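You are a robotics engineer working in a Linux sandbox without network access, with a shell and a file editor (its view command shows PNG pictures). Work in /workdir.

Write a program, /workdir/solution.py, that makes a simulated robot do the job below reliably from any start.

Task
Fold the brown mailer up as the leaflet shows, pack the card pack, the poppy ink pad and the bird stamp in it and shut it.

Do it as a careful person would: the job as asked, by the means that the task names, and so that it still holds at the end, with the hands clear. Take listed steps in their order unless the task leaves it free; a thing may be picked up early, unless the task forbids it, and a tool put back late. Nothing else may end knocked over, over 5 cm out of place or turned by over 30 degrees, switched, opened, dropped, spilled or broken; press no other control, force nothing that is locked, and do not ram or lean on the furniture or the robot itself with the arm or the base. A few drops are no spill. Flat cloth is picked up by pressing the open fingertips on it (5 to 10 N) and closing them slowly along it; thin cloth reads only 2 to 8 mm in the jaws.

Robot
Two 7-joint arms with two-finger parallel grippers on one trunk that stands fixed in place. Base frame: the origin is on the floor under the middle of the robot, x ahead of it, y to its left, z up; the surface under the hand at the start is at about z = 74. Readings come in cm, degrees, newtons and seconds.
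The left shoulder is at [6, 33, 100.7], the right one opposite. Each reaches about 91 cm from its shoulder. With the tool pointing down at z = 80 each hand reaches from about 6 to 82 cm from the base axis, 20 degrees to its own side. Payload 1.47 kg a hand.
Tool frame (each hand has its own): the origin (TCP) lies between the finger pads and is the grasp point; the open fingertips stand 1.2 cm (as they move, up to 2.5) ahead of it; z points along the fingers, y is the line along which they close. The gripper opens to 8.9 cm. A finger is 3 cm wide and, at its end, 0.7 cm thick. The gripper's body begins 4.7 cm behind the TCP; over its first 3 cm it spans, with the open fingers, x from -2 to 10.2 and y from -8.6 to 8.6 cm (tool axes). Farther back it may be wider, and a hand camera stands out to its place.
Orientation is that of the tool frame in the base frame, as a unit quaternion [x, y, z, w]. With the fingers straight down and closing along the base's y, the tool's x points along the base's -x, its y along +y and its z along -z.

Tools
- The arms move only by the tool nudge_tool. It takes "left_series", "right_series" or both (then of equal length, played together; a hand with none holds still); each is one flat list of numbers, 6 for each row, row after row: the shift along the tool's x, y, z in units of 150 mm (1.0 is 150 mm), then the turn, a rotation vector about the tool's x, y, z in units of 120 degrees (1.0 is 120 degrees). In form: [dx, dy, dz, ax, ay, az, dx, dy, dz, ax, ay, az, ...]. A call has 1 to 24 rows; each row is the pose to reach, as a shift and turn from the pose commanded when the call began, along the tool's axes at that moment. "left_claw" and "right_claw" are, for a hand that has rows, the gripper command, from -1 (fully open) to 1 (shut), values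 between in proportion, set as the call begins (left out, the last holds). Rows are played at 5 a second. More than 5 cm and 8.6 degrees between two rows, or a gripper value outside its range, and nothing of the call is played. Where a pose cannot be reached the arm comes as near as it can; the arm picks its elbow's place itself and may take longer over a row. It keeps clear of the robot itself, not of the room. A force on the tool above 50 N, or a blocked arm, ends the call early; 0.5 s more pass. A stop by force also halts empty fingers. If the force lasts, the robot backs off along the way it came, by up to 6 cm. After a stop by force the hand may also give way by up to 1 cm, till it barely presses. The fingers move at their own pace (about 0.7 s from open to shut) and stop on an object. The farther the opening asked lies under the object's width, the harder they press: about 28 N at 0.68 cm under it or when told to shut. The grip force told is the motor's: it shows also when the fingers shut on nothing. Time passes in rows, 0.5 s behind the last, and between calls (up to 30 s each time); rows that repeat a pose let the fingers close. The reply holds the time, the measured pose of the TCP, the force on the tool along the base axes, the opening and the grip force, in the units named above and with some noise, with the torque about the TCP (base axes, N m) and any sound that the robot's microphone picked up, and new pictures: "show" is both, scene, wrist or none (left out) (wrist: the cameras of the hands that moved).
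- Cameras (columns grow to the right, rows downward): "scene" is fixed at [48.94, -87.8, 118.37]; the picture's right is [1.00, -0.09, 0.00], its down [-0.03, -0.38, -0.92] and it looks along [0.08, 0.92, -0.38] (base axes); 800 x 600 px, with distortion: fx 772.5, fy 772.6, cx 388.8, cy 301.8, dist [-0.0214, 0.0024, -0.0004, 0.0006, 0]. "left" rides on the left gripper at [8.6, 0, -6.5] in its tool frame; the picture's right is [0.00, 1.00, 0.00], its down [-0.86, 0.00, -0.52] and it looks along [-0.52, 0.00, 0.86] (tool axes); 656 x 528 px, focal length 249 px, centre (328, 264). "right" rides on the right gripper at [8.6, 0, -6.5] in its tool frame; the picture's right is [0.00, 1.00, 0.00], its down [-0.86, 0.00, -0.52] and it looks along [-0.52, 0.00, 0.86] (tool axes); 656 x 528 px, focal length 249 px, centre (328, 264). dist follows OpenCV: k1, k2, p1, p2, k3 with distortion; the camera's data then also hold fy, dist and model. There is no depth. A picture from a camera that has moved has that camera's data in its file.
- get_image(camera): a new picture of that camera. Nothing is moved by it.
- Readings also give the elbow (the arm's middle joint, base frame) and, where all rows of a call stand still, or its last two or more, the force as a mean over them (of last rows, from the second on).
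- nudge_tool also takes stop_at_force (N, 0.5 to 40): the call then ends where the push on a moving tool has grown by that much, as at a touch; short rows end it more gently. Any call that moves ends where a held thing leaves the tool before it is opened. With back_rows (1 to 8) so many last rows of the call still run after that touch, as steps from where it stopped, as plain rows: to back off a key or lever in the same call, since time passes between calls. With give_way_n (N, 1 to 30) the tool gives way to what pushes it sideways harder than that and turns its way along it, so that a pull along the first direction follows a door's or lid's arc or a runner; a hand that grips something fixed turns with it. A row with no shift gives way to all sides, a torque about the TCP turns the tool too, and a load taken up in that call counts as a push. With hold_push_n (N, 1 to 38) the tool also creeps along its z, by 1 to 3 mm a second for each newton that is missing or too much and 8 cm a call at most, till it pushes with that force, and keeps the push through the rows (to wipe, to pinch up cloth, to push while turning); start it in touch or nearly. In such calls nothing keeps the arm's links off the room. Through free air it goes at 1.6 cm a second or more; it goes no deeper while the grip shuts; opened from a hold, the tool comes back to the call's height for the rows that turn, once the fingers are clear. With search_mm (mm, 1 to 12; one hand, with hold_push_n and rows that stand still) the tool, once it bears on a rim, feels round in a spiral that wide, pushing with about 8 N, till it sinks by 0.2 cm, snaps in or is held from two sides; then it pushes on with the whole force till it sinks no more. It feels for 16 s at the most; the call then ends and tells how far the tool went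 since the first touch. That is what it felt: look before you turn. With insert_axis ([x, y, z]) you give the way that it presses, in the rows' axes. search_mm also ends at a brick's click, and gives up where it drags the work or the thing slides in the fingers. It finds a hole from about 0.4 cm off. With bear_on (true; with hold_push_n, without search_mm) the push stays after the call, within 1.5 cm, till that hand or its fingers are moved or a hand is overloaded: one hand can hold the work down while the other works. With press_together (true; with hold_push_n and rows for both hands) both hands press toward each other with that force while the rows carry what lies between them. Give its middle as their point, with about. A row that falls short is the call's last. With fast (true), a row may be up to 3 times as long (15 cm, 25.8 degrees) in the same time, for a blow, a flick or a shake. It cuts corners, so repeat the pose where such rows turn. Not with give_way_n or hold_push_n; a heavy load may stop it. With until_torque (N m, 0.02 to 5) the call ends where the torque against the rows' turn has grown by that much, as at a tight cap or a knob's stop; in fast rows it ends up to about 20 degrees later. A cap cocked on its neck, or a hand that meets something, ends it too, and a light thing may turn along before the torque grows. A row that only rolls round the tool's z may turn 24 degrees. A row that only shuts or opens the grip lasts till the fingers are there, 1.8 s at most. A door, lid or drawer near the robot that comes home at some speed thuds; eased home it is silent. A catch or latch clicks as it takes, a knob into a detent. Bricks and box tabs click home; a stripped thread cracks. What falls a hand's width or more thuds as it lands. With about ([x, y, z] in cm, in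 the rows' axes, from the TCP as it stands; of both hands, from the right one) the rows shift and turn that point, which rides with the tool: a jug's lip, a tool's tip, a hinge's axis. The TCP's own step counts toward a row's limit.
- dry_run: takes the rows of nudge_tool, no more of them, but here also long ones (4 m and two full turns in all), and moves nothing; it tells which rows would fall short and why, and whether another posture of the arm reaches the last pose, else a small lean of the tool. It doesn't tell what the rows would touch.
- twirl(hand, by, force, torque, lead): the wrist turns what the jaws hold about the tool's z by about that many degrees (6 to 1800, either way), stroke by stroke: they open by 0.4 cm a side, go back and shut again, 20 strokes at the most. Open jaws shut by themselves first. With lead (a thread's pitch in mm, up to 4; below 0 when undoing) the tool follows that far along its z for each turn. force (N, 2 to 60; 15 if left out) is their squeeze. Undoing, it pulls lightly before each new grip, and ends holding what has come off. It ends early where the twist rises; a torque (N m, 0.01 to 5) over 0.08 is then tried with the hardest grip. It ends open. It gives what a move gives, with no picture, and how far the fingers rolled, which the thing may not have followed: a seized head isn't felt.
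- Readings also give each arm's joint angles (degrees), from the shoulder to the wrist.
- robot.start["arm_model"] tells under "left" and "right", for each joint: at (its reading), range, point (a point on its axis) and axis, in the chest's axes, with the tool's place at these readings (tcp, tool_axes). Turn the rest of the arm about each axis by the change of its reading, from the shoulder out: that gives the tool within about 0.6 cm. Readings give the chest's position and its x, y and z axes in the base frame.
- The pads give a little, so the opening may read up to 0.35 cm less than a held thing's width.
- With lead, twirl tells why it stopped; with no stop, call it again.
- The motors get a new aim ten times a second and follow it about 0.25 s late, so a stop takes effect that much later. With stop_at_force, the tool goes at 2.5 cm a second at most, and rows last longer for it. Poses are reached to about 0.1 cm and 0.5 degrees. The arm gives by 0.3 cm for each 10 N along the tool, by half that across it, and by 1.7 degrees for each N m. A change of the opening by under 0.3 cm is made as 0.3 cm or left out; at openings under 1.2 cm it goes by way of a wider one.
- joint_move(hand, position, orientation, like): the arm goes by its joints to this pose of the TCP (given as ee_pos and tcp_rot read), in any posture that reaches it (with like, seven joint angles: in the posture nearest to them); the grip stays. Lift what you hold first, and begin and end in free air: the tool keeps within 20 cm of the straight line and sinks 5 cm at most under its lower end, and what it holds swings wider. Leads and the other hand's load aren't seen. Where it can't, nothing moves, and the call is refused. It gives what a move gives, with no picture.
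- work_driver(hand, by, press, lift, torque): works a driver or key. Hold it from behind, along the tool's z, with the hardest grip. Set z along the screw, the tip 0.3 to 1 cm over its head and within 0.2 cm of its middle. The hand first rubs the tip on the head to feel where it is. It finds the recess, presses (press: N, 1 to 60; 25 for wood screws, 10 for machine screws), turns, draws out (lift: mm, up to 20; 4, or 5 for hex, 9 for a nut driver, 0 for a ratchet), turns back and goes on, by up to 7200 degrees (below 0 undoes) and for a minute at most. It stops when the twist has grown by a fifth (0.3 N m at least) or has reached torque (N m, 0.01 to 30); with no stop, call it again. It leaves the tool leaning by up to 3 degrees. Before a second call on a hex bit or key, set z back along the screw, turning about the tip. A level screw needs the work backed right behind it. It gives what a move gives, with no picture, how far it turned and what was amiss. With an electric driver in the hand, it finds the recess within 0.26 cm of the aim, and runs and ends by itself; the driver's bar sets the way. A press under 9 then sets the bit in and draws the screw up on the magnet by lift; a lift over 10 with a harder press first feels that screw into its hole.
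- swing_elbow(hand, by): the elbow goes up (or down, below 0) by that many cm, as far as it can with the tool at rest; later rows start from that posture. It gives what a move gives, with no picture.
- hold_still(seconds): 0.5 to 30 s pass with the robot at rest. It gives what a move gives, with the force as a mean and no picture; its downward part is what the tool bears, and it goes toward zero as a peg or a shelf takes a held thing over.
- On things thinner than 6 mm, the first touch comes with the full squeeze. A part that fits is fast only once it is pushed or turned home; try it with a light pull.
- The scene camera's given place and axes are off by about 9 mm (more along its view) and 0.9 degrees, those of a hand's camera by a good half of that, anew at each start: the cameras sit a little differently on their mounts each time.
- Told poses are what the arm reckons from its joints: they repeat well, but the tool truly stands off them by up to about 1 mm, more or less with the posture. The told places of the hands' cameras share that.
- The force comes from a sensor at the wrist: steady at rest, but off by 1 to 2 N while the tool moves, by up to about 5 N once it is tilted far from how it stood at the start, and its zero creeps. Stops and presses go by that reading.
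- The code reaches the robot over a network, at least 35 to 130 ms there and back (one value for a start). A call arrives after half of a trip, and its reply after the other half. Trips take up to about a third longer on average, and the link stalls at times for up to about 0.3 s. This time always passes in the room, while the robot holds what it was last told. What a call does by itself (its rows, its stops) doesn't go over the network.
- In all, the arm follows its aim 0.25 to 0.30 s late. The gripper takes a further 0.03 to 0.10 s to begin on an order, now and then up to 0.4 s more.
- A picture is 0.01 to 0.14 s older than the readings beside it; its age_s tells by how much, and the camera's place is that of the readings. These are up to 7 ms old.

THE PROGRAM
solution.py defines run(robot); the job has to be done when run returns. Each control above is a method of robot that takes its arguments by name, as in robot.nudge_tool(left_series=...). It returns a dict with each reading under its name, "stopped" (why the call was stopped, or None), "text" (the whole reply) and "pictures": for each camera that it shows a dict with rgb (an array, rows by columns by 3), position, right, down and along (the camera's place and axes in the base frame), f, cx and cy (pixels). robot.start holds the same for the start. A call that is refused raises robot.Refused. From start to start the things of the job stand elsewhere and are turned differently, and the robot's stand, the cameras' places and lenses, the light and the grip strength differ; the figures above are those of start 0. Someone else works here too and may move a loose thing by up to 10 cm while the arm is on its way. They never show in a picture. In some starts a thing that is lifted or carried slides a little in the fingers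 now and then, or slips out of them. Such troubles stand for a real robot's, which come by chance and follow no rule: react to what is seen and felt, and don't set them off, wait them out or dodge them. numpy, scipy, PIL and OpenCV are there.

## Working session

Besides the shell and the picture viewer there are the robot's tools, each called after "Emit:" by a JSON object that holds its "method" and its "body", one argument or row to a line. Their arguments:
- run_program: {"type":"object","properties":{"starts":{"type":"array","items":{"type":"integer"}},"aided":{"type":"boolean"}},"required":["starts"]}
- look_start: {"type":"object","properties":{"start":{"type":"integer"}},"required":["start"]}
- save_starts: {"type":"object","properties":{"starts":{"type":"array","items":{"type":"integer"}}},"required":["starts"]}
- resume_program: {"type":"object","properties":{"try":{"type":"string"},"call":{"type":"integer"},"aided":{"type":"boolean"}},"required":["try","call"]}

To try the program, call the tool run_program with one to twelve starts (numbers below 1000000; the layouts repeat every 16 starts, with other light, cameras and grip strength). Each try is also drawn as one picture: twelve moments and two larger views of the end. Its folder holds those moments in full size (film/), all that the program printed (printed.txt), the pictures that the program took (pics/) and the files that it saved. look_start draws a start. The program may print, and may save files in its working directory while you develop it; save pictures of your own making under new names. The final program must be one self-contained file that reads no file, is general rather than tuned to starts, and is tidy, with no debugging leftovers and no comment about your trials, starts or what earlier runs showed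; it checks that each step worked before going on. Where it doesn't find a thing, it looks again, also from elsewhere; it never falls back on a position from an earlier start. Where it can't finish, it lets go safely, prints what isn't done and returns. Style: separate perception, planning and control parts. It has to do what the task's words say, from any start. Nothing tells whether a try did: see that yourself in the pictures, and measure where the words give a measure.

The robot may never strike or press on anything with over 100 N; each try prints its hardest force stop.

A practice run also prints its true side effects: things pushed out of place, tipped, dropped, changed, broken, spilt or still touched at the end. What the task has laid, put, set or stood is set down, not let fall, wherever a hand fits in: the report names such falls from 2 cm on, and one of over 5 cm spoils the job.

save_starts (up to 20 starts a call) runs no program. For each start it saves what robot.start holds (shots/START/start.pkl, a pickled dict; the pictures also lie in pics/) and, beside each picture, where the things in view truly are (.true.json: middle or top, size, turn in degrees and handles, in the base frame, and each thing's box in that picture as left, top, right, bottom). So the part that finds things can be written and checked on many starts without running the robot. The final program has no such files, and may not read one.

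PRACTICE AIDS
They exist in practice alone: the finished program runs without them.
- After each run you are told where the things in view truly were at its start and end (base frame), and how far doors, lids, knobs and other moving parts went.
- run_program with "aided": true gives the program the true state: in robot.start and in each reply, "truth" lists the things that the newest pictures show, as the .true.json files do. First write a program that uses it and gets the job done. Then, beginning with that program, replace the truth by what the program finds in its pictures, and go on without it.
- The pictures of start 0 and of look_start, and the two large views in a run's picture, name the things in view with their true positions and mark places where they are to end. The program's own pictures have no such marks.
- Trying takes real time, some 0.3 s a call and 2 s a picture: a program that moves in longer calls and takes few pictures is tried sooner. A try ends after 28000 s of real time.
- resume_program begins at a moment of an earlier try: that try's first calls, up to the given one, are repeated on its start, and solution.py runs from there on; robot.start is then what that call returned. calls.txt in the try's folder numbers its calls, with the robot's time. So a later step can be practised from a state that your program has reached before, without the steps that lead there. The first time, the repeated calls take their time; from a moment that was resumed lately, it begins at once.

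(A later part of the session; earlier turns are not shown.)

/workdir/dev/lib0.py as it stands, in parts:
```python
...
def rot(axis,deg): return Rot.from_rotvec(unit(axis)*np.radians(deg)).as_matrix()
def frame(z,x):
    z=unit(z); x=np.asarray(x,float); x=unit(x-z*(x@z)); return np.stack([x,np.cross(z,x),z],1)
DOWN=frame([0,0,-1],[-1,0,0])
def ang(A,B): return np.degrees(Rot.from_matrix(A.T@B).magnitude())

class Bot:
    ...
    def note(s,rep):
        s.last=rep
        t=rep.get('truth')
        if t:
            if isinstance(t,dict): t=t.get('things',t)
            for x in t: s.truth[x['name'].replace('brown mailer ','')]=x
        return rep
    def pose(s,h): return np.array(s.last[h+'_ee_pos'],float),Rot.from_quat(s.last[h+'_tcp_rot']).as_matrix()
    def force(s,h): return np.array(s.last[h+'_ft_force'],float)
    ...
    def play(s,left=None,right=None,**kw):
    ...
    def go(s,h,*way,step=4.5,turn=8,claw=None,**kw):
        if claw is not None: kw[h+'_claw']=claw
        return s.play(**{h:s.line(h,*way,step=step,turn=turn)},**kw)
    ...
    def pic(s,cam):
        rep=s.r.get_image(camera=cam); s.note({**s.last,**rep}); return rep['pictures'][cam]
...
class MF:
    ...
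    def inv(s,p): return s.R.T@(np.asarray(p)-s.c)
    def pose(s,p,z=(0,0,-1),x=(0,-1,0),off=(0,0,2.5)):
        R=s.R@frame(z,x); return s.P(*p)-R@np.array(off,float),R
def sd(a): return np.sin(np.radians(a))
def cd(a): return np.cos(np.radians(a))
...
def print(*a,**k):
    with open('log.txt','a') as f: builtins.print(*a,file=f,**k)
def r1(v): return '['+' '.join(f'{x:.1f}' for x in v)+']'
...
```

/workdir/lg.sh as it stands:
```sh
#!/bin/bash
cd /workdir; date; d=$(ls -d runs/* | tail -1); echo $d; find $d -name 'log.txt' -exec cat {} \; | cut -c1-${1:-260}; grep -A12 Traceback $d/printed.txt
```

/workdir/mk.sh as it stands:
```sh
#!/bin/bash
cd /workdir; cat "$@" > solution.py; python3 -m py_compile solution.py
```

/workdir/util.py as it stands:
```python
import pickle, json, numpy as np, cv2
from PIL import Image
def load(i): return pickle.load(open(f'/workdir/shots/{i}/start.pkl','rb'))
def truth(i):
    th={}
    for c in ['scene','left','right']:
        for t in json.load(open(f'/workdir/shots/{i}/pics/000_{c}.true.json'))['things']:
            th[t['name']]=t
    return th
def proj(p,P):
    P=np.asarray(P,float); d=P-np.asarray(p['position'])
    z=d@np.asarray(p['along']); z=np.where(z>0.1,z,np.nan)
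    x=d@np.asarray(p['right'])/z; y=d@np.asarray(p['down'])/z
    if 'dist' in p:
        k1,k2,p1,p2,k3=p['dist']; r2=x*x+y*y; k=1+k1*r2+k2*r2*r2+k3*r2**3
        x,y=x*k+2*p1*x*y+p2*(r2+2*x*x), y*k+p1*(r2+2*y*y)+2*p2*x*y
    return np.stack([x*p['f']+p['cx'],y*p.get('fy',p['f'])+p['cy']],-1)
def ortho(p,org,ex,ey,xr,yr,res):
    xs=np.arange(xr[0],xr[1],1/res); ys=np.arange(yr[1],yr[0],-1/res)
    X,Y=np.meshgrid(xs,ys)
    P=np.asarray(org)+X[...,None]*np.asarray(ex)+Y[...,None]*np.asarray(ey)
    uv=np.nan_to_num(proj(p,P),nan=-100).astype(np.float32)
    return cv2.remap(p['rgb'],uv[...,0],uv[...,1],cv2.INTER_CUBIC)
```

View /workdir/start0/pics/000_scene.png

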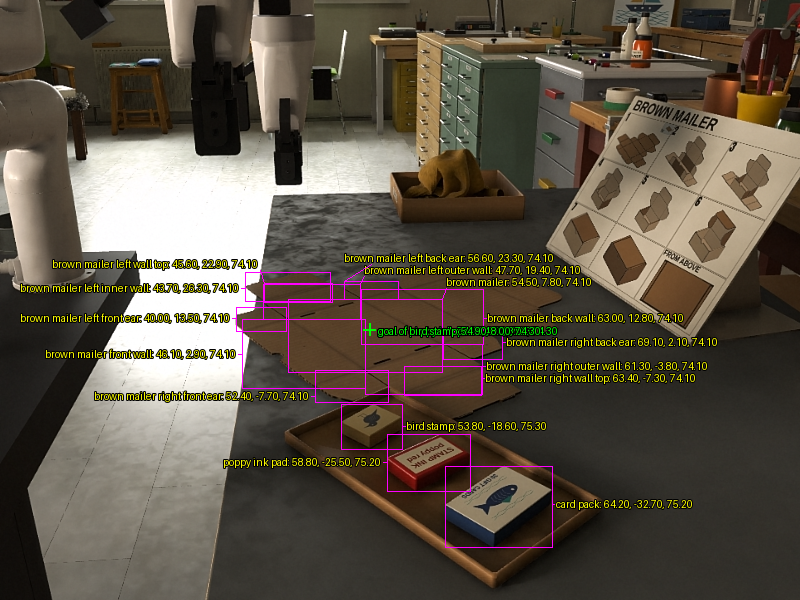

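View /workdir/v/maps.png

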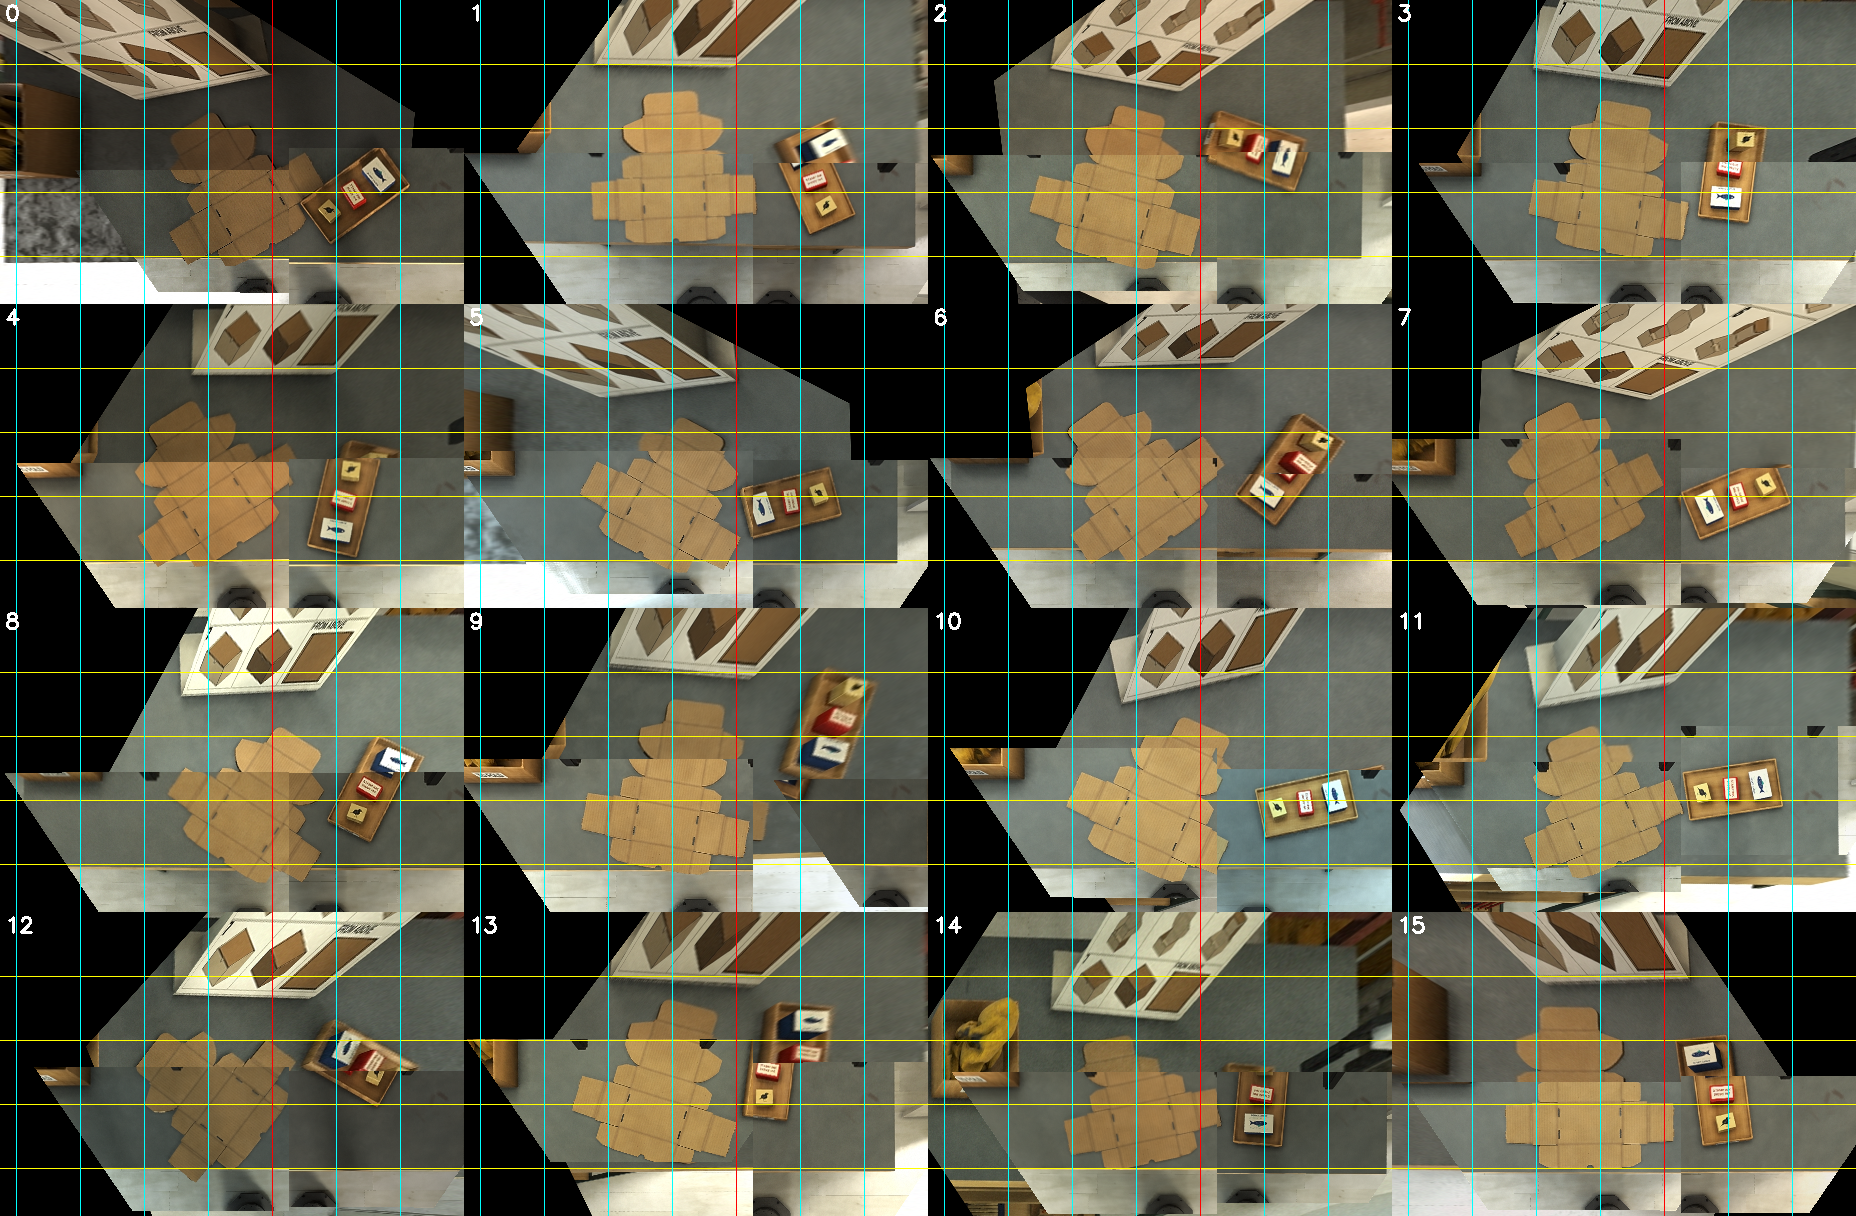

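View /workdir/v/blank0.png

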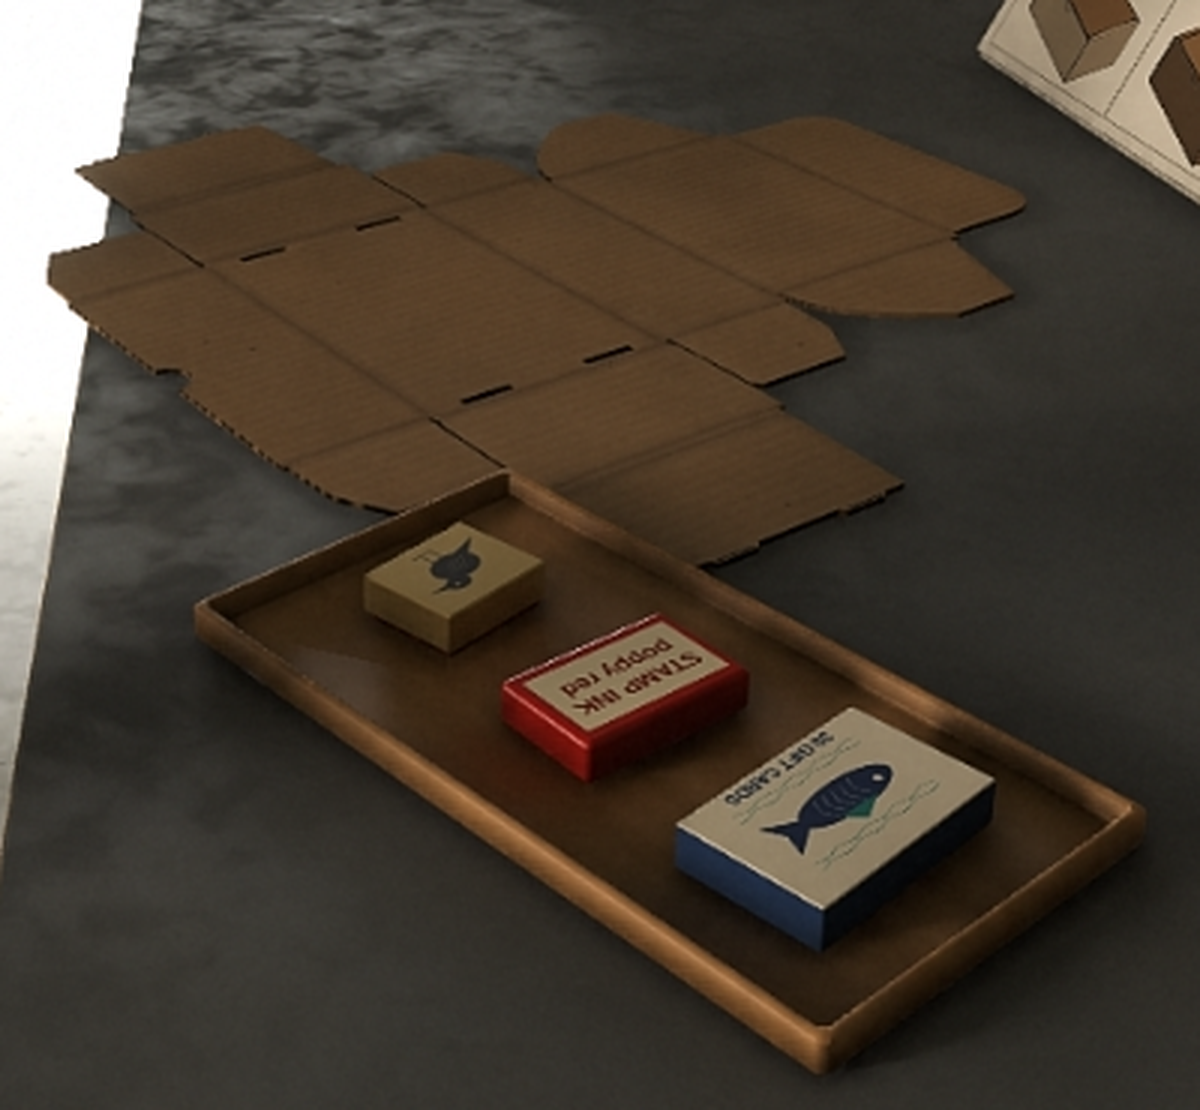

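View /workdir/v/leaflet0.png

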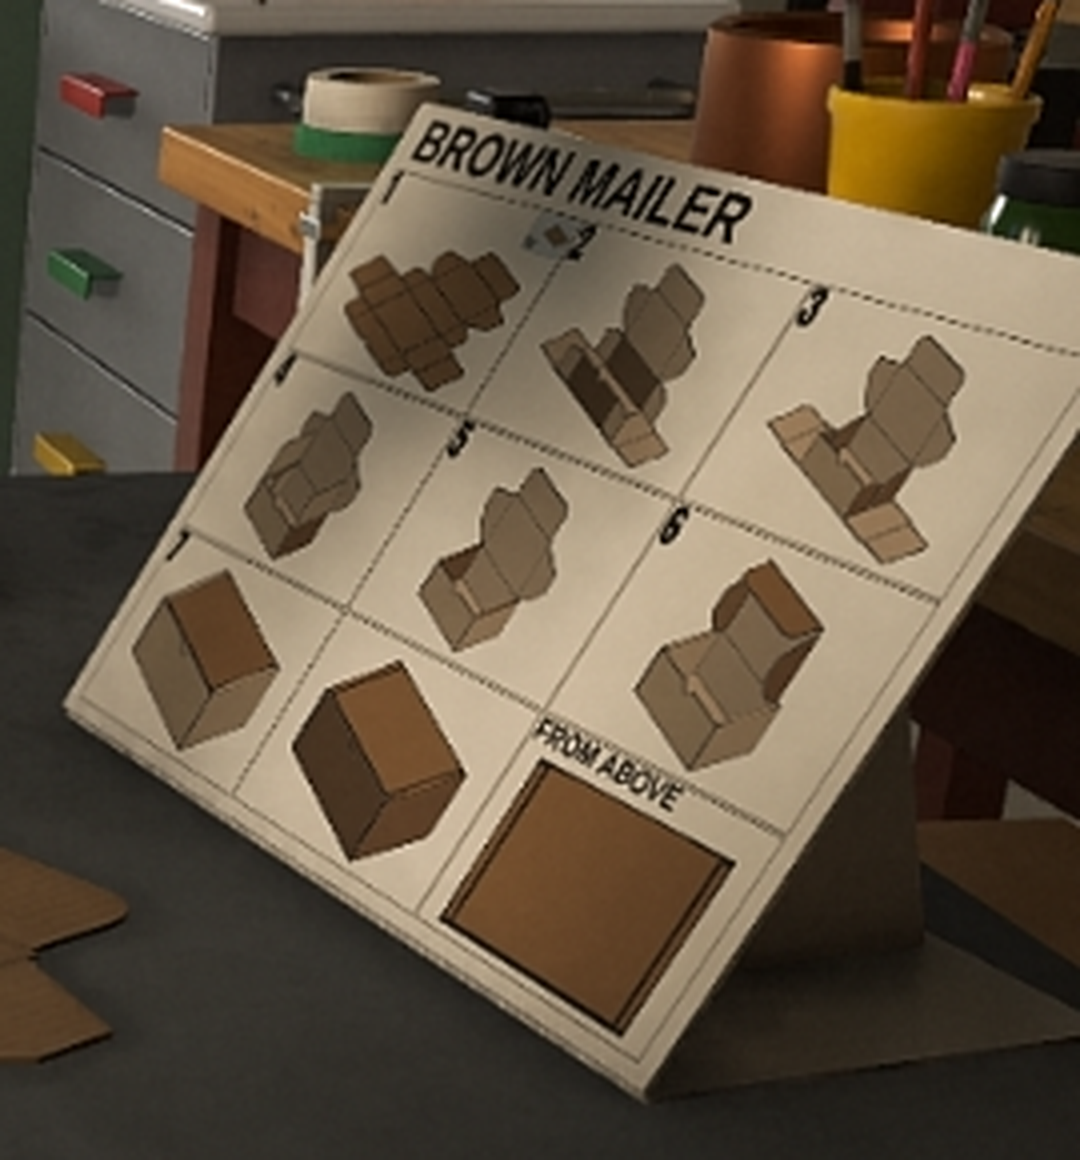

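```bash
cd /workdir; cat dev/e3.py; ls runs; cat runs/014*/calls.txt | tail -30; python3 -c "
import util
t=util.truth(15)
for k,v in t.items(): print(k,{a:b for a,b in v.items() if a not in ('name','box')})
" | cut -c1-420
```

```text
def run(robot):
    b=Bot(robot); m=MF(b)
    rows=b.rows('right',b.line('right',m.pose((2.6,-15.3,2))))
    rep=robot.dry_run(right_series=rows); print({k:v for k,v in rep.items() if k!='truth'})
    rep=b.go('right',m.pose((2.6,-15.3,2))); print(rep['text']); print(list(rep.keys()))
    b.pic('scene')
    rep=b.go('right',m.pose((2.6,-15.3,2))); b.st()
    for z in [(0,0,-1),(-sd(20),0,-cd(20)),(0,sd(25),-cd(25)),(-sd(20),sd(25),-1)]:
        b.sync('right')
        rows=b.rows('right',[m.pose((15,-15,5),z=z),m.pose((2.6,-15,0),z=z),m.pose((0,-12,0),z=z),m.pose((0,-9,3),z=z),m.pose((0,-6,3),z=z),m.pose((0,-3,3),z=z)])
        t=time.time();print(robot.dry_run(right_series=rows)['text'],time.time()-t)
002_start15
003_start15
004_start15
005_start15
006_start15
007_start15
008_start15
009_start15
010_start15
011_start15
012_start15
013_start15
014_start15
7 18.4 s nudge_tool
8 19.1 s nudge_tool
9 21.7 s nudge_tool
10 23.2 s nudge_tool
11 24.0 s nudge_tool
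12 24.8 s nudge_tool
13 25.6 s nudge_tool
14 26.3 s nudge_tool
15 27.1 s nudge_tool
16 27.9 s nudge_tool
17 28.6 s nudge_tool
18 29.4 s nudge_tool
19 30.4 s nudge_tool
20 31.1 s nudge_tool
21 32.1 s nudge_tool
22 33.0 s nudge_tool
23 34.0 s nudge_tool
24 35.2 s nudge_tool
25 36.4 s nudge_tool
26 37.1 s nudge_tool
27 37.9 s nudge_tool
28 38.7 s nudge_tool
29 39.4 s nudge_tool
30 40.2 s nudge_tool
31 41.0 s nudge_tool
32 41.7 s nudge_tool
33 42.5 s nudge_tool
34 43.5 s nudge_tool
35 44.4 s nudge_tool
36 50.0 s hold_still
brown mailer {'centre': [53.7, 23.5, 74.1], 'size': [19.6, 12.3, 0.3], 'yaw': -89.0, 'tilt': 0, 'foot_top_z': [74.0, 74.3]}
card pack {'centre': [70.5, -16.4, 75.2], 'size': [8.5, 5.5, 1.6], 'yaw': -80.0, 'tilt': 0, 'foot_top_z': [74.4, 76.0]}
brown mailer inside {'top': [54.1, 23.5, 74.3], 'size': [15.2, 9.6], 'yaw': -89.0}
poppy ink pad {'centre': [61.6, -17.6, 75.2], 'size': [7.0, 4.6, 1.6], 'yaw': -87.0, 'tilt': 0, 'foot_top_z': [74.4, 76.0]}
bird stamp {'centre': [53.2, -18.7, 75.3], 'size': [5.0, 4.2, 1.8], 'yaw': -77.0, 'tilt': 0, 'foot_top_z': [74.4, 76.2]}
brown mailer front wall {'centre': [44.0, 23.3, 74.1], 'moves': 'turns', 'axis': [-0.01, 1.0, 0.0], 'pivot': [47.6, 23.4, 74.1], 'now': 0.0, 'shut_open': [90.0, 0.0]}
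brown mailer left front ear {'centre': [43.9, 35.6, 74.1], 'handles': [[44.3, 37.8, 74.1]], 'moves': 'turns', 'axis': [1.0, 0.01, 0.0], 'pivot': [43.7, 32.8, 74.1], 'now': -0.0, 'shut_open': [90.0, 0.0]}
brown mailer left outer wall {'centre': [53.5, 37.0, 74.1], 'moves': 'turns', 'axis': [1.0, 0.01, 0.0], 'pivot': [53.6, 33.3, 74.1], 'now': 0.0, 'shut_open': [90.0, 0.0]}
brown mailer right front ear {'centre': [44.2, 11.1, 74.1], 'handles': [[44.6, 8.9, 74.1]], 'moves': 'turns', 'axis': [-1.0, -0.01, 0.0], 'pivot': [44.0, 13.8, 74.1], 'now': -0.0, 'shut_open': [90.0, 0.0]}
brown mailer left wall top {'centre': [53.5, 40.9, 74.1], 'moves': 'turns', 'axis': [1.0, 0.01, 0.0], 'pivot': [53.5, 40.6, 74.1], 'now': 0.0, 'shut_open': [90.0, 0.0]}
brown mailer right outer wall {'centre': [53.9, 10.0, 74.1], 'moves': 'turns', 'axis': [-1.0, -0.01, 0.0], 'pivot': [53.9, 13.6, 74.1], 'now': 0.0, 'shut_open': [90.0, 0.0]}
brown mailer back wall {'centre': [63.5, 23.6, 74.1], 'moves': 'turns', 'axis': [0.01, -1.0, 0.0], 'pivot': [59.9, 23.5, 74.1], 'now': -0.0, 'shut_open': [90.0, 0.0]}
order tray {'centre': [62.1, -17.5, 74.6], 'size': [15.0, 29.0, 1.3], 'yaw': -83.0, 'tilt': 0, 'foot_top_z': [74.0, 75.3]}
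brown mailer left inner wall {'centre': [53.4, 44.9, 74.1], 'handles': [[53.4, 47.7, 74.1]], 'moves': 'turns', 'axis': [1.0, 0.01, 0.0], 'pivot': [53.5, 41.3, 74.1], 'now': 0.0, 'shut_open': [90.0, 0.0]}
brown mailer left back ear {'centre': [63.2, 35.9, 74.1], 'handles': [[62.8, 38.0, 74.1]], 'moves': 'turns', 'axis': [1.0, 0.01, 0.0], 'pivot': [63.5, 33.1, 74.1], 'now': 0.0, 'shut_open': [90.0, 0.0]}
brown mailer right inner wall {'centre': [54.0, 2.1, 74.1], 'handles': [[54.0, -0.8, 74.1]], 'moves': 'turns', 'axis': [-1.0, -0.01, 0.0], 'pivot': [54.0, 5.7, 74.1], 'now': 0.0, 'shut_open': [90.0, 0.0]}
```

```bash
cd /workdir; cat dev/e2.py; for r in 011 012; do echo == $r; ls runs/${r}*; find runs/${r}* -name log.txt -exec cat {} \; | cut -c1-230 | tail -32; done
```

```text
def run(robot):
    b=Bot(robot); m=MF(b)
    def log(tag):
        t=b.truth['brown mailer']
        p,R=b.pose('right')
        F=m.R.T@b.force('right')-F0; a=b.truth['front wall']['now']; q=m.inv(p+R@off)
        print(tag,'t',b.last['t'],'tip',r2(q),'FR',r1(F),'Fn %.1f'%(-F[1]*sd(a)-F[2]*cd(a)),'a',a,t['centre'],t['yaw'],t['tilt'])
    F0=0
    Rr=frame((0,sd(4),-cd(4)),(1,0,0)); s=-1 if Rr[1,1]>0 else 1
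    off=np.array([0,4.45*s,1.2])
    def rp(x,y,z,t): return m.pose((x,y,z),z=(0,sd(t),-cd(t)),x=(1,0,0),off=off)
    b.go('right',rp(4,-14.2,2,15),rp(4,-14.2,-1.2,15),step=2); F0=m.R.T@b.force('right'); log('under')
    b.go('right',rp(4,-12.5,-1.2,15),step=0.4); log('edge')
    def arc(a,pen): return rp(4,-6.15-7.25*cd(a)+0.3+pen,-1.2+7.25*sd(a),15)
    for a,pen in [(5,.6),(10,.6),(15,.6),(20,.6),(25,.6),(30,.6),(35,.5),(40,.4),(50,.3),(40,0),(30,0),(20,0),(10,0),(30,0),(50,.3),(65,.3),(80,.3),(95,.3),(110,.3),(95,0),(80,0),(65,0),(50,0),(35,0),(20,0)]:
        b.go('right',arc(a,pen),step=1); log(f'a{a}')
    b.note(robot.hold_still(seconds=5)); log('wait')
== 011
calls.txt
film
film.png
log.txt
pics
printed.txt
solution.py
jm t=10.8 | l p=[57.34 23.1  77.45] err=[0.   0.03 0.06] 0.2 F=[0.1, -0.2, 0.1] w=0.0 | r p=[41.49  1.32 90.48] err=[0. 0. 0.] 0.0 F=[-0.3, 0.5, -0.4] w=8.89
[120.2, 47.9, -90.0, 117.0, 50.6, 68.3, 98.7]
press t=12.4 | l p=[57.43 23.16 76.47] err=[0.09 0.09 1.38] 1.1 F=[-11.4, 0.5, 29.2] w=0.0 | r p=[41.35  1.28 90.58] err=[-0.14 -0.04  0.1 ] 0.1 F=[-0.5, 0.0, -0.2] w=8.89
down t 15.7 tip [4.00 -14.25 0.15] FR [0.1 0.1 -0.2] FL [-1.2 -11.2 29.7] front wall=0.0 [53.8, 23.5, 74.1] -89.0 0
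edge t 17.3 tip [4.03 -12.85 0.32] FR [0.1 -1.6 1.9] FL [-1.6 -9.6 29.0] front wall=-0.0 [53.9, 23.5, 74.1] -89.0 0
edge t 18.0 tip [4.01 -12.73 0.30] FR [0.3 -2.0 2.8] FL [-1.5 -9.4 28.9] front wall=-0.0 [53.9, 23.5, 74.1] -89.0 0
edge t 18.8 tip [4.04 -12.48 0.34] FR [-0.0 -1.9 3.0] FL [-1.4 -9.2 28.8] front wall=-0.0 [53.9, 23.5, 74.1] -89.0 0
edge t 19.6 tip [4.04 -12.19 0.33] FR [-0.5 0.1 2.5] FL [-1.4 -9.2 28.5] front wall=-0.0 [53.9, 23.5, 74.1] -89.0 0
edge t 20.3 tip [4.00 -12.06 0.33] FR [-0.1 -1.6 2.8] FL [-1.4 -9.1 28.7] front wall=-0.0 [53.9, 23.5, 74.1] -89.0 0
edge t 21.1 tip [4.01 -11.82 0.35] FR [0.1 -1.9 2.9] FL [-1.4 -9.3 28.9] front wall=-0.0 [53.9, 23.5, 74.1] -89.0 0
edge t 21.9 tip [4.03 -11.69 0.35] FR [-0.0 -1.5 1.9] FL [-1.5 -9.1 28.5] front wall=-0.0 [53.9, 23.5, 74.1] -89.0 0
edge t 22.6 tip [4.07 -11.47 0.31] FR [0.8 -1.9 2.8] FL [-1.4 -8.8 28.4] front wall=-0.0 [53.9, 23.5, 74.1] -89.0 0
a5 t 24.4 tip [4.06 -11.42 0.75] FR [0.1 -0.2 0.1] FL [-1.5 -9.0 28.7] front wall=-0.0 [53.9, 23.5, 74.1] -89.0 0
a8 t 25.1 tip [4.07 -11.37 1.17] FR [0.1 -0.3 -0.7] FL [-1.3 -9.0 28.8] front wall=-0.0 [53.9, 23.5, 74.1] -89.0 0
a11 t 25.9 tip [4.02 -11.36 1.49] FR [0.1 -0.0 -0.4] FL [-1.4 -8.6 28.5] front wall=-0.0 [53.9, 23.5, 74.1] -89.0 0
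a14 t 26.7 tip [4.03 -11.27 1.83] FR [-0.3 -0.2 -0.4] FL [-1.4 -8.9 28.7] front wall=-0.0 [53.9, 23.5, 74.1] -89.0 0
a18 t 27.6 tip [4.09 -11.16 2.39] FR [0.0 0.3 -0.3] FL [-1.4 -8.4 28.1] front wall=-0.0 [53.9, 23.5, 74.1] -89.0 0
== 012
calls.txt
film
film.png
log.txt
printed.txt
solution.py
TILT 0
down t 16.7 tip [4.00 -13.89 0.21] FR [0.5 -0.0 3.3] FL [-1.4 -10.9 29.8] front wall=0.0 [53.8, 23.5, 74.1] -89.0 0
edge t 18.2 tip [3.90 -13.06 0.08] FR [2.4 -7.3 3.4] FL [-2.1 -3.4 26.1] front wall=-0.0 [54.1, 23.6, 74.1] -89.0 0
a6 t 19.4 tip [3.91 -13.04 0.53] FR [-0.6 -4.9 -1.0] FL [-1.8 -3.3 26.2] front wall=3.5 [54.2, 23.6, 74.1] -89.0 0
a10 t 20.4 tip [3.91 -12.98 0.98] FR [0.9 -6.0 -1.4] FL [-1.7 -3.3 26.0] front wall=7.2 [54.2, 23.6, 74.2] -89.0 0
a14 t 21.3 tip [3.88 -12.90 1.42] FR [1.4 -6.5 -1.6] FL [-1.8 -3.2 26.0] front wall=10.6 [54.2, 23.6, 74.2] -89.0 0
a18 t 22.3 tip [3.94 -12.77 1.90] FR [0.7 -6.5 -1.9] FL [-1.7 -2.8 26.0] front wall=13.7 [54.2, 23.6, 74.2] -89.0 0
a22 t 25.1 tip [3.95 -12.20 2.63] FR [-0.1 -0.4 -0.8] FL [-1.8 -2.7 25.8] front wall=0.1 [54.2, 23.6, 74.1] -89.0 0
TILT -6
down t 27.3 tip [3.89 -13.33 0.72] FR [2.4 3.7 10.8] FL [-1.8 -2.2 25.5] front wall=0.1 [54.2, 23.6, 74.1] -89.0 0
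edge t 28.8 tip [3.91 -12.53 0.47] FR [2.7 -1.4 8.7] FL [-1.8 -2.2 25.4] front wall=-0.0 [54.2, 23.6, 74.1] -89.0 0
a6 t 30.0 tip [3.95 -12.73 0.80] FR [0.1 -1.3 2.0] FL [-1.6 -2.2 25.5] front wall=-0.0 [54.2, 23.6, 74.1] -89.0 0
a10 t 31.0 tip [4.00 -12.54 1.24] FR [0.4 -0.6 0.8] FL [-1.6 -2.5 25.8] front wall=-0.0 [54.2, 23.6, 74.1] -89.0 0
TILT 6
down t 33.7 tip [3.94 -13.91 0.08] FR [0.6 -0.7 2.8] FL [-1.6 -2.4 25.6] front wall=-0.0 [54.2, 23.6, 74.1] -89.0 0
edge t 35.2 tip [3.89 -13.01 0.06] FR [0.2 -5.0 4.2] FL [-1.7 -2.1 25.5] front wall=-0.0 [54.2, 23.6, 74.1] -89.0 0
a6 t 36.4 tip [3.88 -12.97 0.41] FR [-0.7 -4.1 -0.7] FL [-1.6 -2.3 25.6] front wall=2.6 [54.2, 23.6, 74.1] -89.0 0
a10 t 37.4 tip [3.91 -12.92 0.90] FR [-1.5 -3.9 -1.8] FL [-1.6 -2.0 25.5] front wall=6.3 [54.2, 23.6, 74.2] -89.0 0
a14 t 38.4 tip [3.95 -12.85 1.25] FR [-0.2 -4.6 -1.8] FL [-1.5 -2.1 25.6] front wall=8.9 [54.2, 23.6, 74.2] -89.0 0
a18 t 40.1 tip [3.96 -12.33 2.20] FR [-0.2 -0.2 -0.3] FL [-1.5 -2.2 25.6] front wall=0.1 [54.2, 23.6, 74.1] -89.0 0
```

```bash
cd /workdir
cat > dev/lib1.py <<'E'

def split(h,R):
    """lean rotation vector and unwrapped yaw of a tool orientation"""
    z=R[:,2]; ax=np.cross([0,0,-1.],z); s=np.linalg.norm(ax)
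    lean=ax/s*np.arctan2(s,-z[2]) if s>1e-9 else np.zeros(3)
    Y=Rot.from_rotvec(-lean).as_matrix()@R@DOWN.T
    y=np.degrees(np.arctan2(Y[1,0],Y[0,0]))
    return lean,((y+40)%360-40 if h=='left' else (y-40)%360-320)
def join(lean,y): return Rot.from_rotvec(lean).as_matrix()@rot([0,0,1],y)@DOWN
def line(s,h,*way,step=4.5,turn=8):
    p0,R0=s.cmd[h]; out=[]
    for p,R in way:
        p=p0 if p is None else np.asarray(p,float); R=R0 if R is None else R
        l0,y0=split(h,R0); l1,y1=split(h,R)
        n=max(1,int(np.ceil(max(np.linalg.norm(p-p0)/step,np.hypot(np.degrees(np.linalg.norm(l1-l0)),y1-y0)/turn))))
        while True:
            seg=[(p0+(p-p0)*k/n,join(l0+(l1-l0)*k/n,y0+(y1-y0)*k/n)) for k in range(n+1)]
            if max(ang(a[1],c[1]) for a,c in zip(seg,seg[1:]))<=turn+.3: break
            n+=1
        out+=seg[1:]; p0,R0=p,R
    return out
Bot.line=line
def both(s,L,R,step=4.5,turn=8,**kw):
    return s.play(left=s.line('left',*L,step=step,turn=turn) if L else None,right=s.line('right',*R,step=step,turn=turn) if R else None,**kw)
Bot.both=both
def claw(s,h,w,n=4,**kw):
    return s.play(**{h:[s.cmd[h]]*n,h+'_claw':float(np.clip(1-2*w/8.9,-1,1))},**kw)
Bot.claw=claw
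def cl(w): return float(np.clip(1-2*w/8.9,-1,1))
def tipz(w):
    sy=(w/2+2.6-3.5)/5.5; return -15+5.91+5.5*np.sqrt(1-sy*sy)+6.1
SH={'front wall':'F','back wall':'B','left front ear':'lfe','right front ear':'rfe','left back ear':'lbe','right back ear':'rbe','left outer wall':'lo','left wall top':'lt','left inner wall':'li','right outer wall':'ro','right wall top':'rt','right inner wall':'ri','lid':'lid','left lid wing':'lw','right lid wing':'rw'}
def log(b,m,tag,hands='lr'):
    o=f"{tag} t{b.last['t']}"
    for h in ('left','right'):
        if h[0] not in hands: continue
        p,R=b.pose(h); w=b.last[h+'_width']
        o+=f" |{h[0]} tip{r1(m.inv(p+R[:,2]*tipz(w)))} F{r1(m.R.T@b.force(h))} T{np.round(m.R.T@np.array(b.last[h+'_wrist_torque'])*100).astype(int)} w{w}"
    seen={x['name'].replace('brown mailer ','') for x in (b.last.get('truth') or [])}
    o+=' | '+' '.join(f"{SH.get(k,k)}={v['now']:.0f}"+('' if k in seen else '?') for k,v in b.truth.items() if 'now' in v and abs(v['now'])>.9)
    t=b.truth['brown mailer']; o+=f" c{t['centre']} y{t['yaw']} t{t['tilt']}"
    snd=[f'{k}:{v}' for k,v in b.last.items() if 'sound' in k or 'heard' in k or 'micro' in k]
    print(o,*snd)
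def keep(b,name,*cams):
    for c in cams: cv2.imwrite(f'k_{name}_{c}.png',b.pic(c)['rgb'][...,::-1])
def about(pose,piv,axis,deg):
    Q=rot(axis,deg); return piv+Q@(pose[0]-piv),Q@pose[1]
E
cat > dev/e4.py <<'E'
def run(robot):
    b=Bot(robot); m=MF(b); b.pic('scene')
    # holder: open 5, closing along Y, leaning left
    hz=(sd(30),0,-cd(30))
    def hold(x,y,z): return m.pose((x,y,z),z=hz,x=(-1,0,0),off=(-1.5,0,tipz(5)))
    def rp(x,y,z,t): return m.pose((x,y,z),z=(0,sd(t),-cd(t)),x=(1,0,0),off=(0,4.45*s,1.2))
    Rr=frame((0,0,-1),(1,0,0)); s=-1 if Rr[1,1]>0 else 1
    b.both([hold(-6,2,12),hold(-6,2,1.5)],[rp(16,-15,15,0)],left_claw=cl(5))
    log(b,m,'above')
    b.go('left',hold(-6,2,-.5),stop_at_force=4); log(b,m,'touch')
    b.go('left',hold(-6,2,-.25)); log(b,m,'press')
    b.go('left',hold(-6,-2.5,-.25),step=1); log(b,m,'drag')
    b.go('left',hold(-6,-2.5,-.7)); log(b,m,'press')
    m=MF(b)
    b.go('right',rp(6,-15,3,15),rp(6,-15,-1.5,15),step=3); log(b,m,'under')
    def arc(a,pen): return rp(6,-6.15-7.25*cd(a)+0.4+pen,-1.5+7.25*sd(a),15)
    b.go('right',arc(0,.9),step=1); log(b,m,'edge')
    b.go('right',*[arc(a,p) for a,p in ((8,1.1),(16,1.1),(24,1.1),(32,1.),(40,.8))]); log(b,m,'a40')
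    b.go('right',*[arc(a,p) for a,p in ((48,.6),(56,.4),(64,.3),(75,.2))]); log(b,m,'a75')
    def pin(a,r=3.5,x=6): return m.pose((x,-6.15-r*cd(a),.15+r*sd(a)),z=(0,cd(a),-sd(a)),x=(1,0,0))
    b.go('right',pin(72)); log(b,m,'straddle')
    b.claw('right',0,5); log(b,m,'pinch')
    b.go('left',(b.cmd['left'][0]+[0,0,2],None),(b.cmd['left'][0]+[0,10,10],None)); log(b,m,'free')
    for a in (90,100,110,118,110,100,90):
        b.go('right',pin(a),turn=4); log(b,m,f'roll{a}','r')
    b.claw('right',3); log(b,m,'open','r')
    keep(b,'a','scene','left')
E
./mk.sh dev/lib0.py dev/lib1.py dev/e4.py
```

```text
(no output)
```

Emit:
{"method": "run_program", "body": {
  "starts": [15],
  "aided": true
}}

```text
start 15: the program ran to its end; ended at 36 s after 24 calls; force stops 0; side effects: order box front is still touched; picture: runs/015_start15/film.png
truly, at the start (base frame, cm): brown mailer middle [53.7, 23.5, 74.1], turned -89.0 degrees; card pack middle [70.5, -16.4, 75.2], turned -80.0 degrees; brown mailer inside top [54.1, 23.5, 74.3], turned -89.0 degrees; poppy ink pad middle [61.6, -17.6, 75.2], turned -87.0 degrees; bird stamp middle [53.2, -18.7, 75.3], turned -77.0 degrees; brown mailer front wall middle [44.0, 23.3, 74.1], turned to 0.0 degrees (shut 90.0, open 0.0); brown mailer left front ear middle [43.9, 35.6, 74.1], turned to -0.0 degrees (shut 90.0, open 0.0); brown mailer left outer wall middle [53.5, 37.0, 74.1], turned to 0.0 degrees (shut 90.0, open 0.0); brown mailer right front ear middle [44.2, 11.1, 74.1], turned to -0.0 degrees (shut 90.0, open 0.0); brown mailer left wall top middle [53.5, 40.9, 74.1], turned to 0.0 degrees (shut 90.0, open 0.0); brown mailer right outer wall middle [53.9, 10.0, 74.1], turned to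 0.0 degrees (shut 90.0, open 0.0); brown mailer back wall middle [63.5, 23.6, 74.1], turned to -0.0 degrees (shut 90.0, open 0.0); order tray middle [62.1, -17.5, 74.6], turned -83.0 degrees; brown mailer left inner wall middle [53.4, 44.9, 74.1], turned to 0.0 degrees (shut 90.0, open 0.0); brown mailer left back ear middle [63.2, 35.9, 74.1], turned to 0.0 degrees (shut 90.0, open 0.0); brown mailer right inner wall middle [54.0, 2.1, 74.1], turned to 0.0 degrees (shut 90.0, open 0.0)
truly, at the end (base frame, cm): brown mailer middle [53.5, 23.3, 74.2], turned -88.0 degrees; card pack middle [70.5, -16.4, 75.2], turned -80.0 degrees; brown mailer inside top [53.9, 23.3, 74.3], turned -88.0 degrees; poppy ink pad middle [61.6, -17.6, 75.2], turned -87.0 degrees; bird stamp middle [53.2, -18.7, 75.3], turned -77.0 degrees; brown mailer front wall middle [45.7, 23.1, 77.4], turned to 63.8 degrees (shut 90.0, open 0.0); brown mailer left front ear middle [45.3, 35.3, 77.3], turned to -1.4 degrees (shut 90.0, open 0.0); brown mailer left outer wall middle [53.1, 36.8, 74.2], turned to 0.0 degrees (shut 90.0, open 0.0); brown mailer right front ear middle [46.2, 10.8, 77.3], turned to 0.0 degrees (shut 90.0, open 0.0); brown mailer left wall top middle [52.9, 40.8, 74.2], turned to 0.0 degrees (shut 90.0, open 0.0); brown mailer left inner wall middle [52.8, 44.7, 74.2], turned to 0.0 degrees (shut 90.0, open 0.0); brown mailer right outer wall middle [53.9, 9.8, 74.2], turned to 0.0 degrees (shut 90.0, open 0.0); brown mailer left back ear middle [62.8, 35.9, 74.2], turned to 0.0 degrees (shut 90.0, open 0.0); brown mailer right wall top middle [54.0, 5.8, 74.2], turned to -0.0 degrees (shut 90.0, open 0.0); brown mailer right inner wall middle [54.2, 1.9, 74.2], turned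 to -0.0 degrees (shut 90.0, open 0.0); brown mailer back wall middle [63.3, 23.6, 74.1], turned to -0.0 degrees (shut 90.0, open 0.0)
truly, parts that move: brown mailer front wall turns from 90 (shut) to 0 (open) degrees: 0 at the start, 0 to 111.4 on the way, 63.8 at the end; brown mailer left front ear turns from 90 (shut) to 0 (open) degrees: -0 at the start, -9.9 to -0 on the way, -1.4 at the end; brown mailer left outer wall turns from 90 (shut) to 0 (open) degrees: 0 at the start, 0 to 0 on the way, 0 at the end; brown mailer right front ear turns from 90 (shut) to 0 (open) degrees: -0 at the start, -0 to -0 on the way, 0 at the end; brown mailer left wall top turns from 90 (shut) to 0 (open) degrees: 0 at the start, 0 to 0 on the way, 0 at the end; brown mailer right outer wall turns from 90 (shut) to 0 (open) degrees: 0 at the start, 0 to 0.1 on the way, 0 at the end; brown mailer back wall turns from 90 (shut) to 0 (open) degrees: -0 at the start, -0 to 0.1 on the way, -0 at the end; brown mailer left inner wall turns from 90 (shut) to 0 (open) degrees: 0 at the start, 0 to 0 on the way, 0 at the end
```

```bash
cd /workdir; ./lg.sh
```

```text
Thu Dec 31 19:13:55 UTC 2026
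runs/015_start15
above t8.8 |l tip[-7.3 2.1 1.0] F[1.1 -2.0 6.9] T[-6 -2  2] w5.03 |r tip[16.0 -10.6 15.0] F[0.1 0.4 0.1] T[-6  1  0] w8.89 |  c[53.8, 23.5, 74.1] y-89.0 t0
  stopped: stopped in row 1 (left hand): the force on the tool changed by as much as was asked; the commanded pose now li
touch t9.8 |l tip[-7.3 2.1 1.0] F[0.1 -0.6 2.8] T[-1 -1  1] w4.99 |r tip[16.0 -10.6 15.0] F[-0.2 0.4 -0.2] T[-4 -2  0] w8.89 |  c[53.8, 23.5, 74.1] y-89.0 t0
press t10.7 |l tip[-7.4 2.3 0.9] F[3.7 -8.1 42.2] T[-91  -1  -3] w5.5 |r tip[16.0 -10.6 15.0] F[0.0 0.2 0.0] T[-2  0  1] w8.89 |  c[53.8, 23.5, 74.1] y-89.0 t0
drag t12.2 |l tip[-7.6 -1.0 0.8] F[0.5 13.5 31.5] T[111   2  -4] w5.34 |r tip[16.0 -10.6 15.0] F[-0.1 0.4 -0.1] T[-5 -2 -1] w8.89 |  c[51.7, 23.7, 74.1] y-89.0 t0
press t13.0 |l tip[-7.6 -1.0 0.8] F[0.6 8.6 40.3] T[120   4  -5] w5.34 |r tip[16.0 -10.6 15.0] F[-0.1 0.2 -0.1] T[-2  0  0] w8.89 |  c[51.7, 23.7, 74.1] y-89.0 t0
under t15.2 |l tip[-7.3 1.0 0.8] F[0.6 7.8 41.1] T[122   3  -4] w5.34 |r tip[6.1 -10.8 -0.4] F[-0.2 0.1 0.1] T[ 0 -2 -1] w8.89 |  c[51.7, 23.7, 74.1] y-89.0 t0
edge t16.3 |l tip[-7.3 1.0 0.8] F[0.7 8.7 40.1] T[120   3  10] w5.34 |r tip[6.1 -8.5 -0.6] F[2.9 -9.0 1.1] T[-10  -4   9] w8.93 |  c[51.8, 23.7, 74.1] y-89.0 t0
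a40 t17.9 |l tip[-7.4 1.1 0.8] F[0.6 9.3 39.9] T[117   6  11] w5.34 |r tip[6.1 -6.7 4.1] F[2.7 -5.9 0.3] T[-4  0 18] w8.89 | F=39 c[52.0, 23.6, 74.1] y-88.0 t0
a75 t19.3 |l tip[-7.4 1.1 0.8] F[0.6 9.0 40.3] T[117   4   9] w5.34 |r tip[6.0 -3.4 6.5] F[-0.1 -3.8 0.3] T[5 0 4] w8.89 | F=71 c[52.0, 23.6, 74.1] y-88.0 t0
straddle t21.2 |l tip[-7.4 1.1 0.8] F[0.4 8.9 40.4] T[117   2   2] w5.34 |r tip[6.0 -7.7 4.6] F[0.0 0.1 0.3] T[-3  1  0] w8.89 | F=33 c[52.0, 23.6, 74.1] y-88.0 t0
pinch t23.4 |l tip[-7.4 0.9 0.8] F[0.3 7.2 41.1] T[118   7  -8] w5.34 |r tip[5.8 -7.1 3.6] F[-3.2 1.7 -0.2] T[34 -7 26] w0.31 | F=71 c[51.8, 23.6, 74.1] y-88.0 t0
  stopped: stopped in row 3 (left hand): the held thing left the tool; the commanded pose is now the measured one
free t25.0 |l tip[-12.0 -0.5 4.5] F[0.1 0.2 0.1] T[ 2 -2  0] w5.03 |r tip[6.0 -7.2 3.6] F[-0.1 -0.7 0.5] T[20 -4  1] w0.27 | F=71 c[51.8, 23.4, 74.2] y-89.0 t0
roll90 t26.7 |r tip[6.0 -6.1 3.9] F[-0.7 -0.1 1.0] T[29 -9 12] w0.27 | F=89 c[51.8, 23.4, 74.2] y-89.0 t0
roll100 t27.9 |r tip[6.0 -5.5 3.8] F[0.1 0.1 5.7] T[ 13 -23  -4] w0.27 | F=99 c[51.7, 23.4, 74.2] y-89.0 t0
roll110 t29.0 |r tip[6.0 -4.9 3.6] F[-0.0 -1.1 2.4] T[ 17 -23  17] w0.31 | F=109 lfe=-9 c[51.7, 23.5, 74.2] y-88.0 t0
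  SHORT right hand out of reach,  row 2 (row 2: the arm is stretched; short by 0.4 cm and 3.0 degrees)
roll118 t30.0 |r tip[6.0 -4.9 3.6] F[-1.1 -1.6 1.7] T[14 -9 35] w0.31 | F=111 lfe=-10 c[51.5, 23.5, 74.2] y-88.0 t0
roll110 t30.8 |r tip[6.0 -5.0 3.6] F[-2.0 -1.4 2.8] T[ 6 -6 35] w0.31 | F=110 lfe=-10 c[51.6, 23.5, 74.2] y-88.0 t0
roll100 t31.9 |r tip[6.0 -5.4 3.8] F[-1.4 0.1 2.8] T[ 2 25  0] w0.27 | F=100 lfe=-1 c[51.8, 23.4, 74.1] y-89.0 t0
roll90 t33.1 |r tip[6.1 -6.0 3.8] F[-1.0 0.4 3.2] T[ 11 -13   8] w0.27 | F=90 lfe=-1 c[52.0, 23.3, 74.2] y-90.0 t0
open t35.4 |r tip[6.1 -6.1 3.8] F[-0.1 -0.2 -0.4] T[ 1  0 -1] w3.0 | F=64 lfe=-1 c[53.5, 23.3, 74.2] y-88.0 t0
```

```bash
cd /workdir; cat runs/015*/calls.txt | sed -n 8,18p; cat > dev/e5.py <<'E'
def run(robot):
    b=Bot(robot); b.pic('scene'); m=MF(b)
    b.go('left',(b.cmd['left'][0]+[0,14,12],None)); 
    def pin(a,r=3.5,x=4,ln=0): return m.pose((x,-6.15-r*cd(a),.15+r*sd(a)),z=np.array((0,cd(a),-sd(a)))*cd(ln)+np.array((-sd(ln),0,0)),x=(1,0,0))
    def release(a,ln):
        nonlocal m
        b.go('right',pin(a,ln=ln,x=x0),turn=6); b.claw('right',8.9); log(b,m,'open','r')
        b.note(robot.hold_still(seconds=3)); log(b,m,'3s','r'); m=MF(b)
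    x0=6
    b.note(robot.hold_still(seconds=10)); log(b,m,'held71','r')
    release(50,0)
    x0=4
    for top,hold in ((90,0),(90,10),(115,0),(115,10),(135,0)):
        a=b.truth['front wall']['now']
        b.go('right',pin(a,ln=25)); b.claw('right',0,5)
        b.go('right',*[pin(t,ln=25) for t in np.linspace(a,top,12)[1:]]); log(b,m,f'roll{top}','r')
        if hold: b.note(robot.hold_still(seconds=hold)); log(b,m,'held','r')
        b.go('right',*[pin(t,ln=25) for t in np.linspace(top,top-40,6)[1:]]); log(b,m,'back','r')
        release(top-40,25)
    keep(b,'a','scene')
E
./mk.sh dev/lib0.py dev/lib1.py dev/e5.py
```

```text
8 15.2 s nudge_tool
9 16.3 s nudge_tool
10 17.9 s nudge_tool
11 19.3 s nudge_tool
12 21.2 s nudge_tool
13 23.4 s nudge_tool
14 25.0 s nudge_tool
15 26.7 s nudge_tool
16 27.9 s nudge_tool
17 29.0 s nudge_tool
18 30.0 s nudge_tool
```

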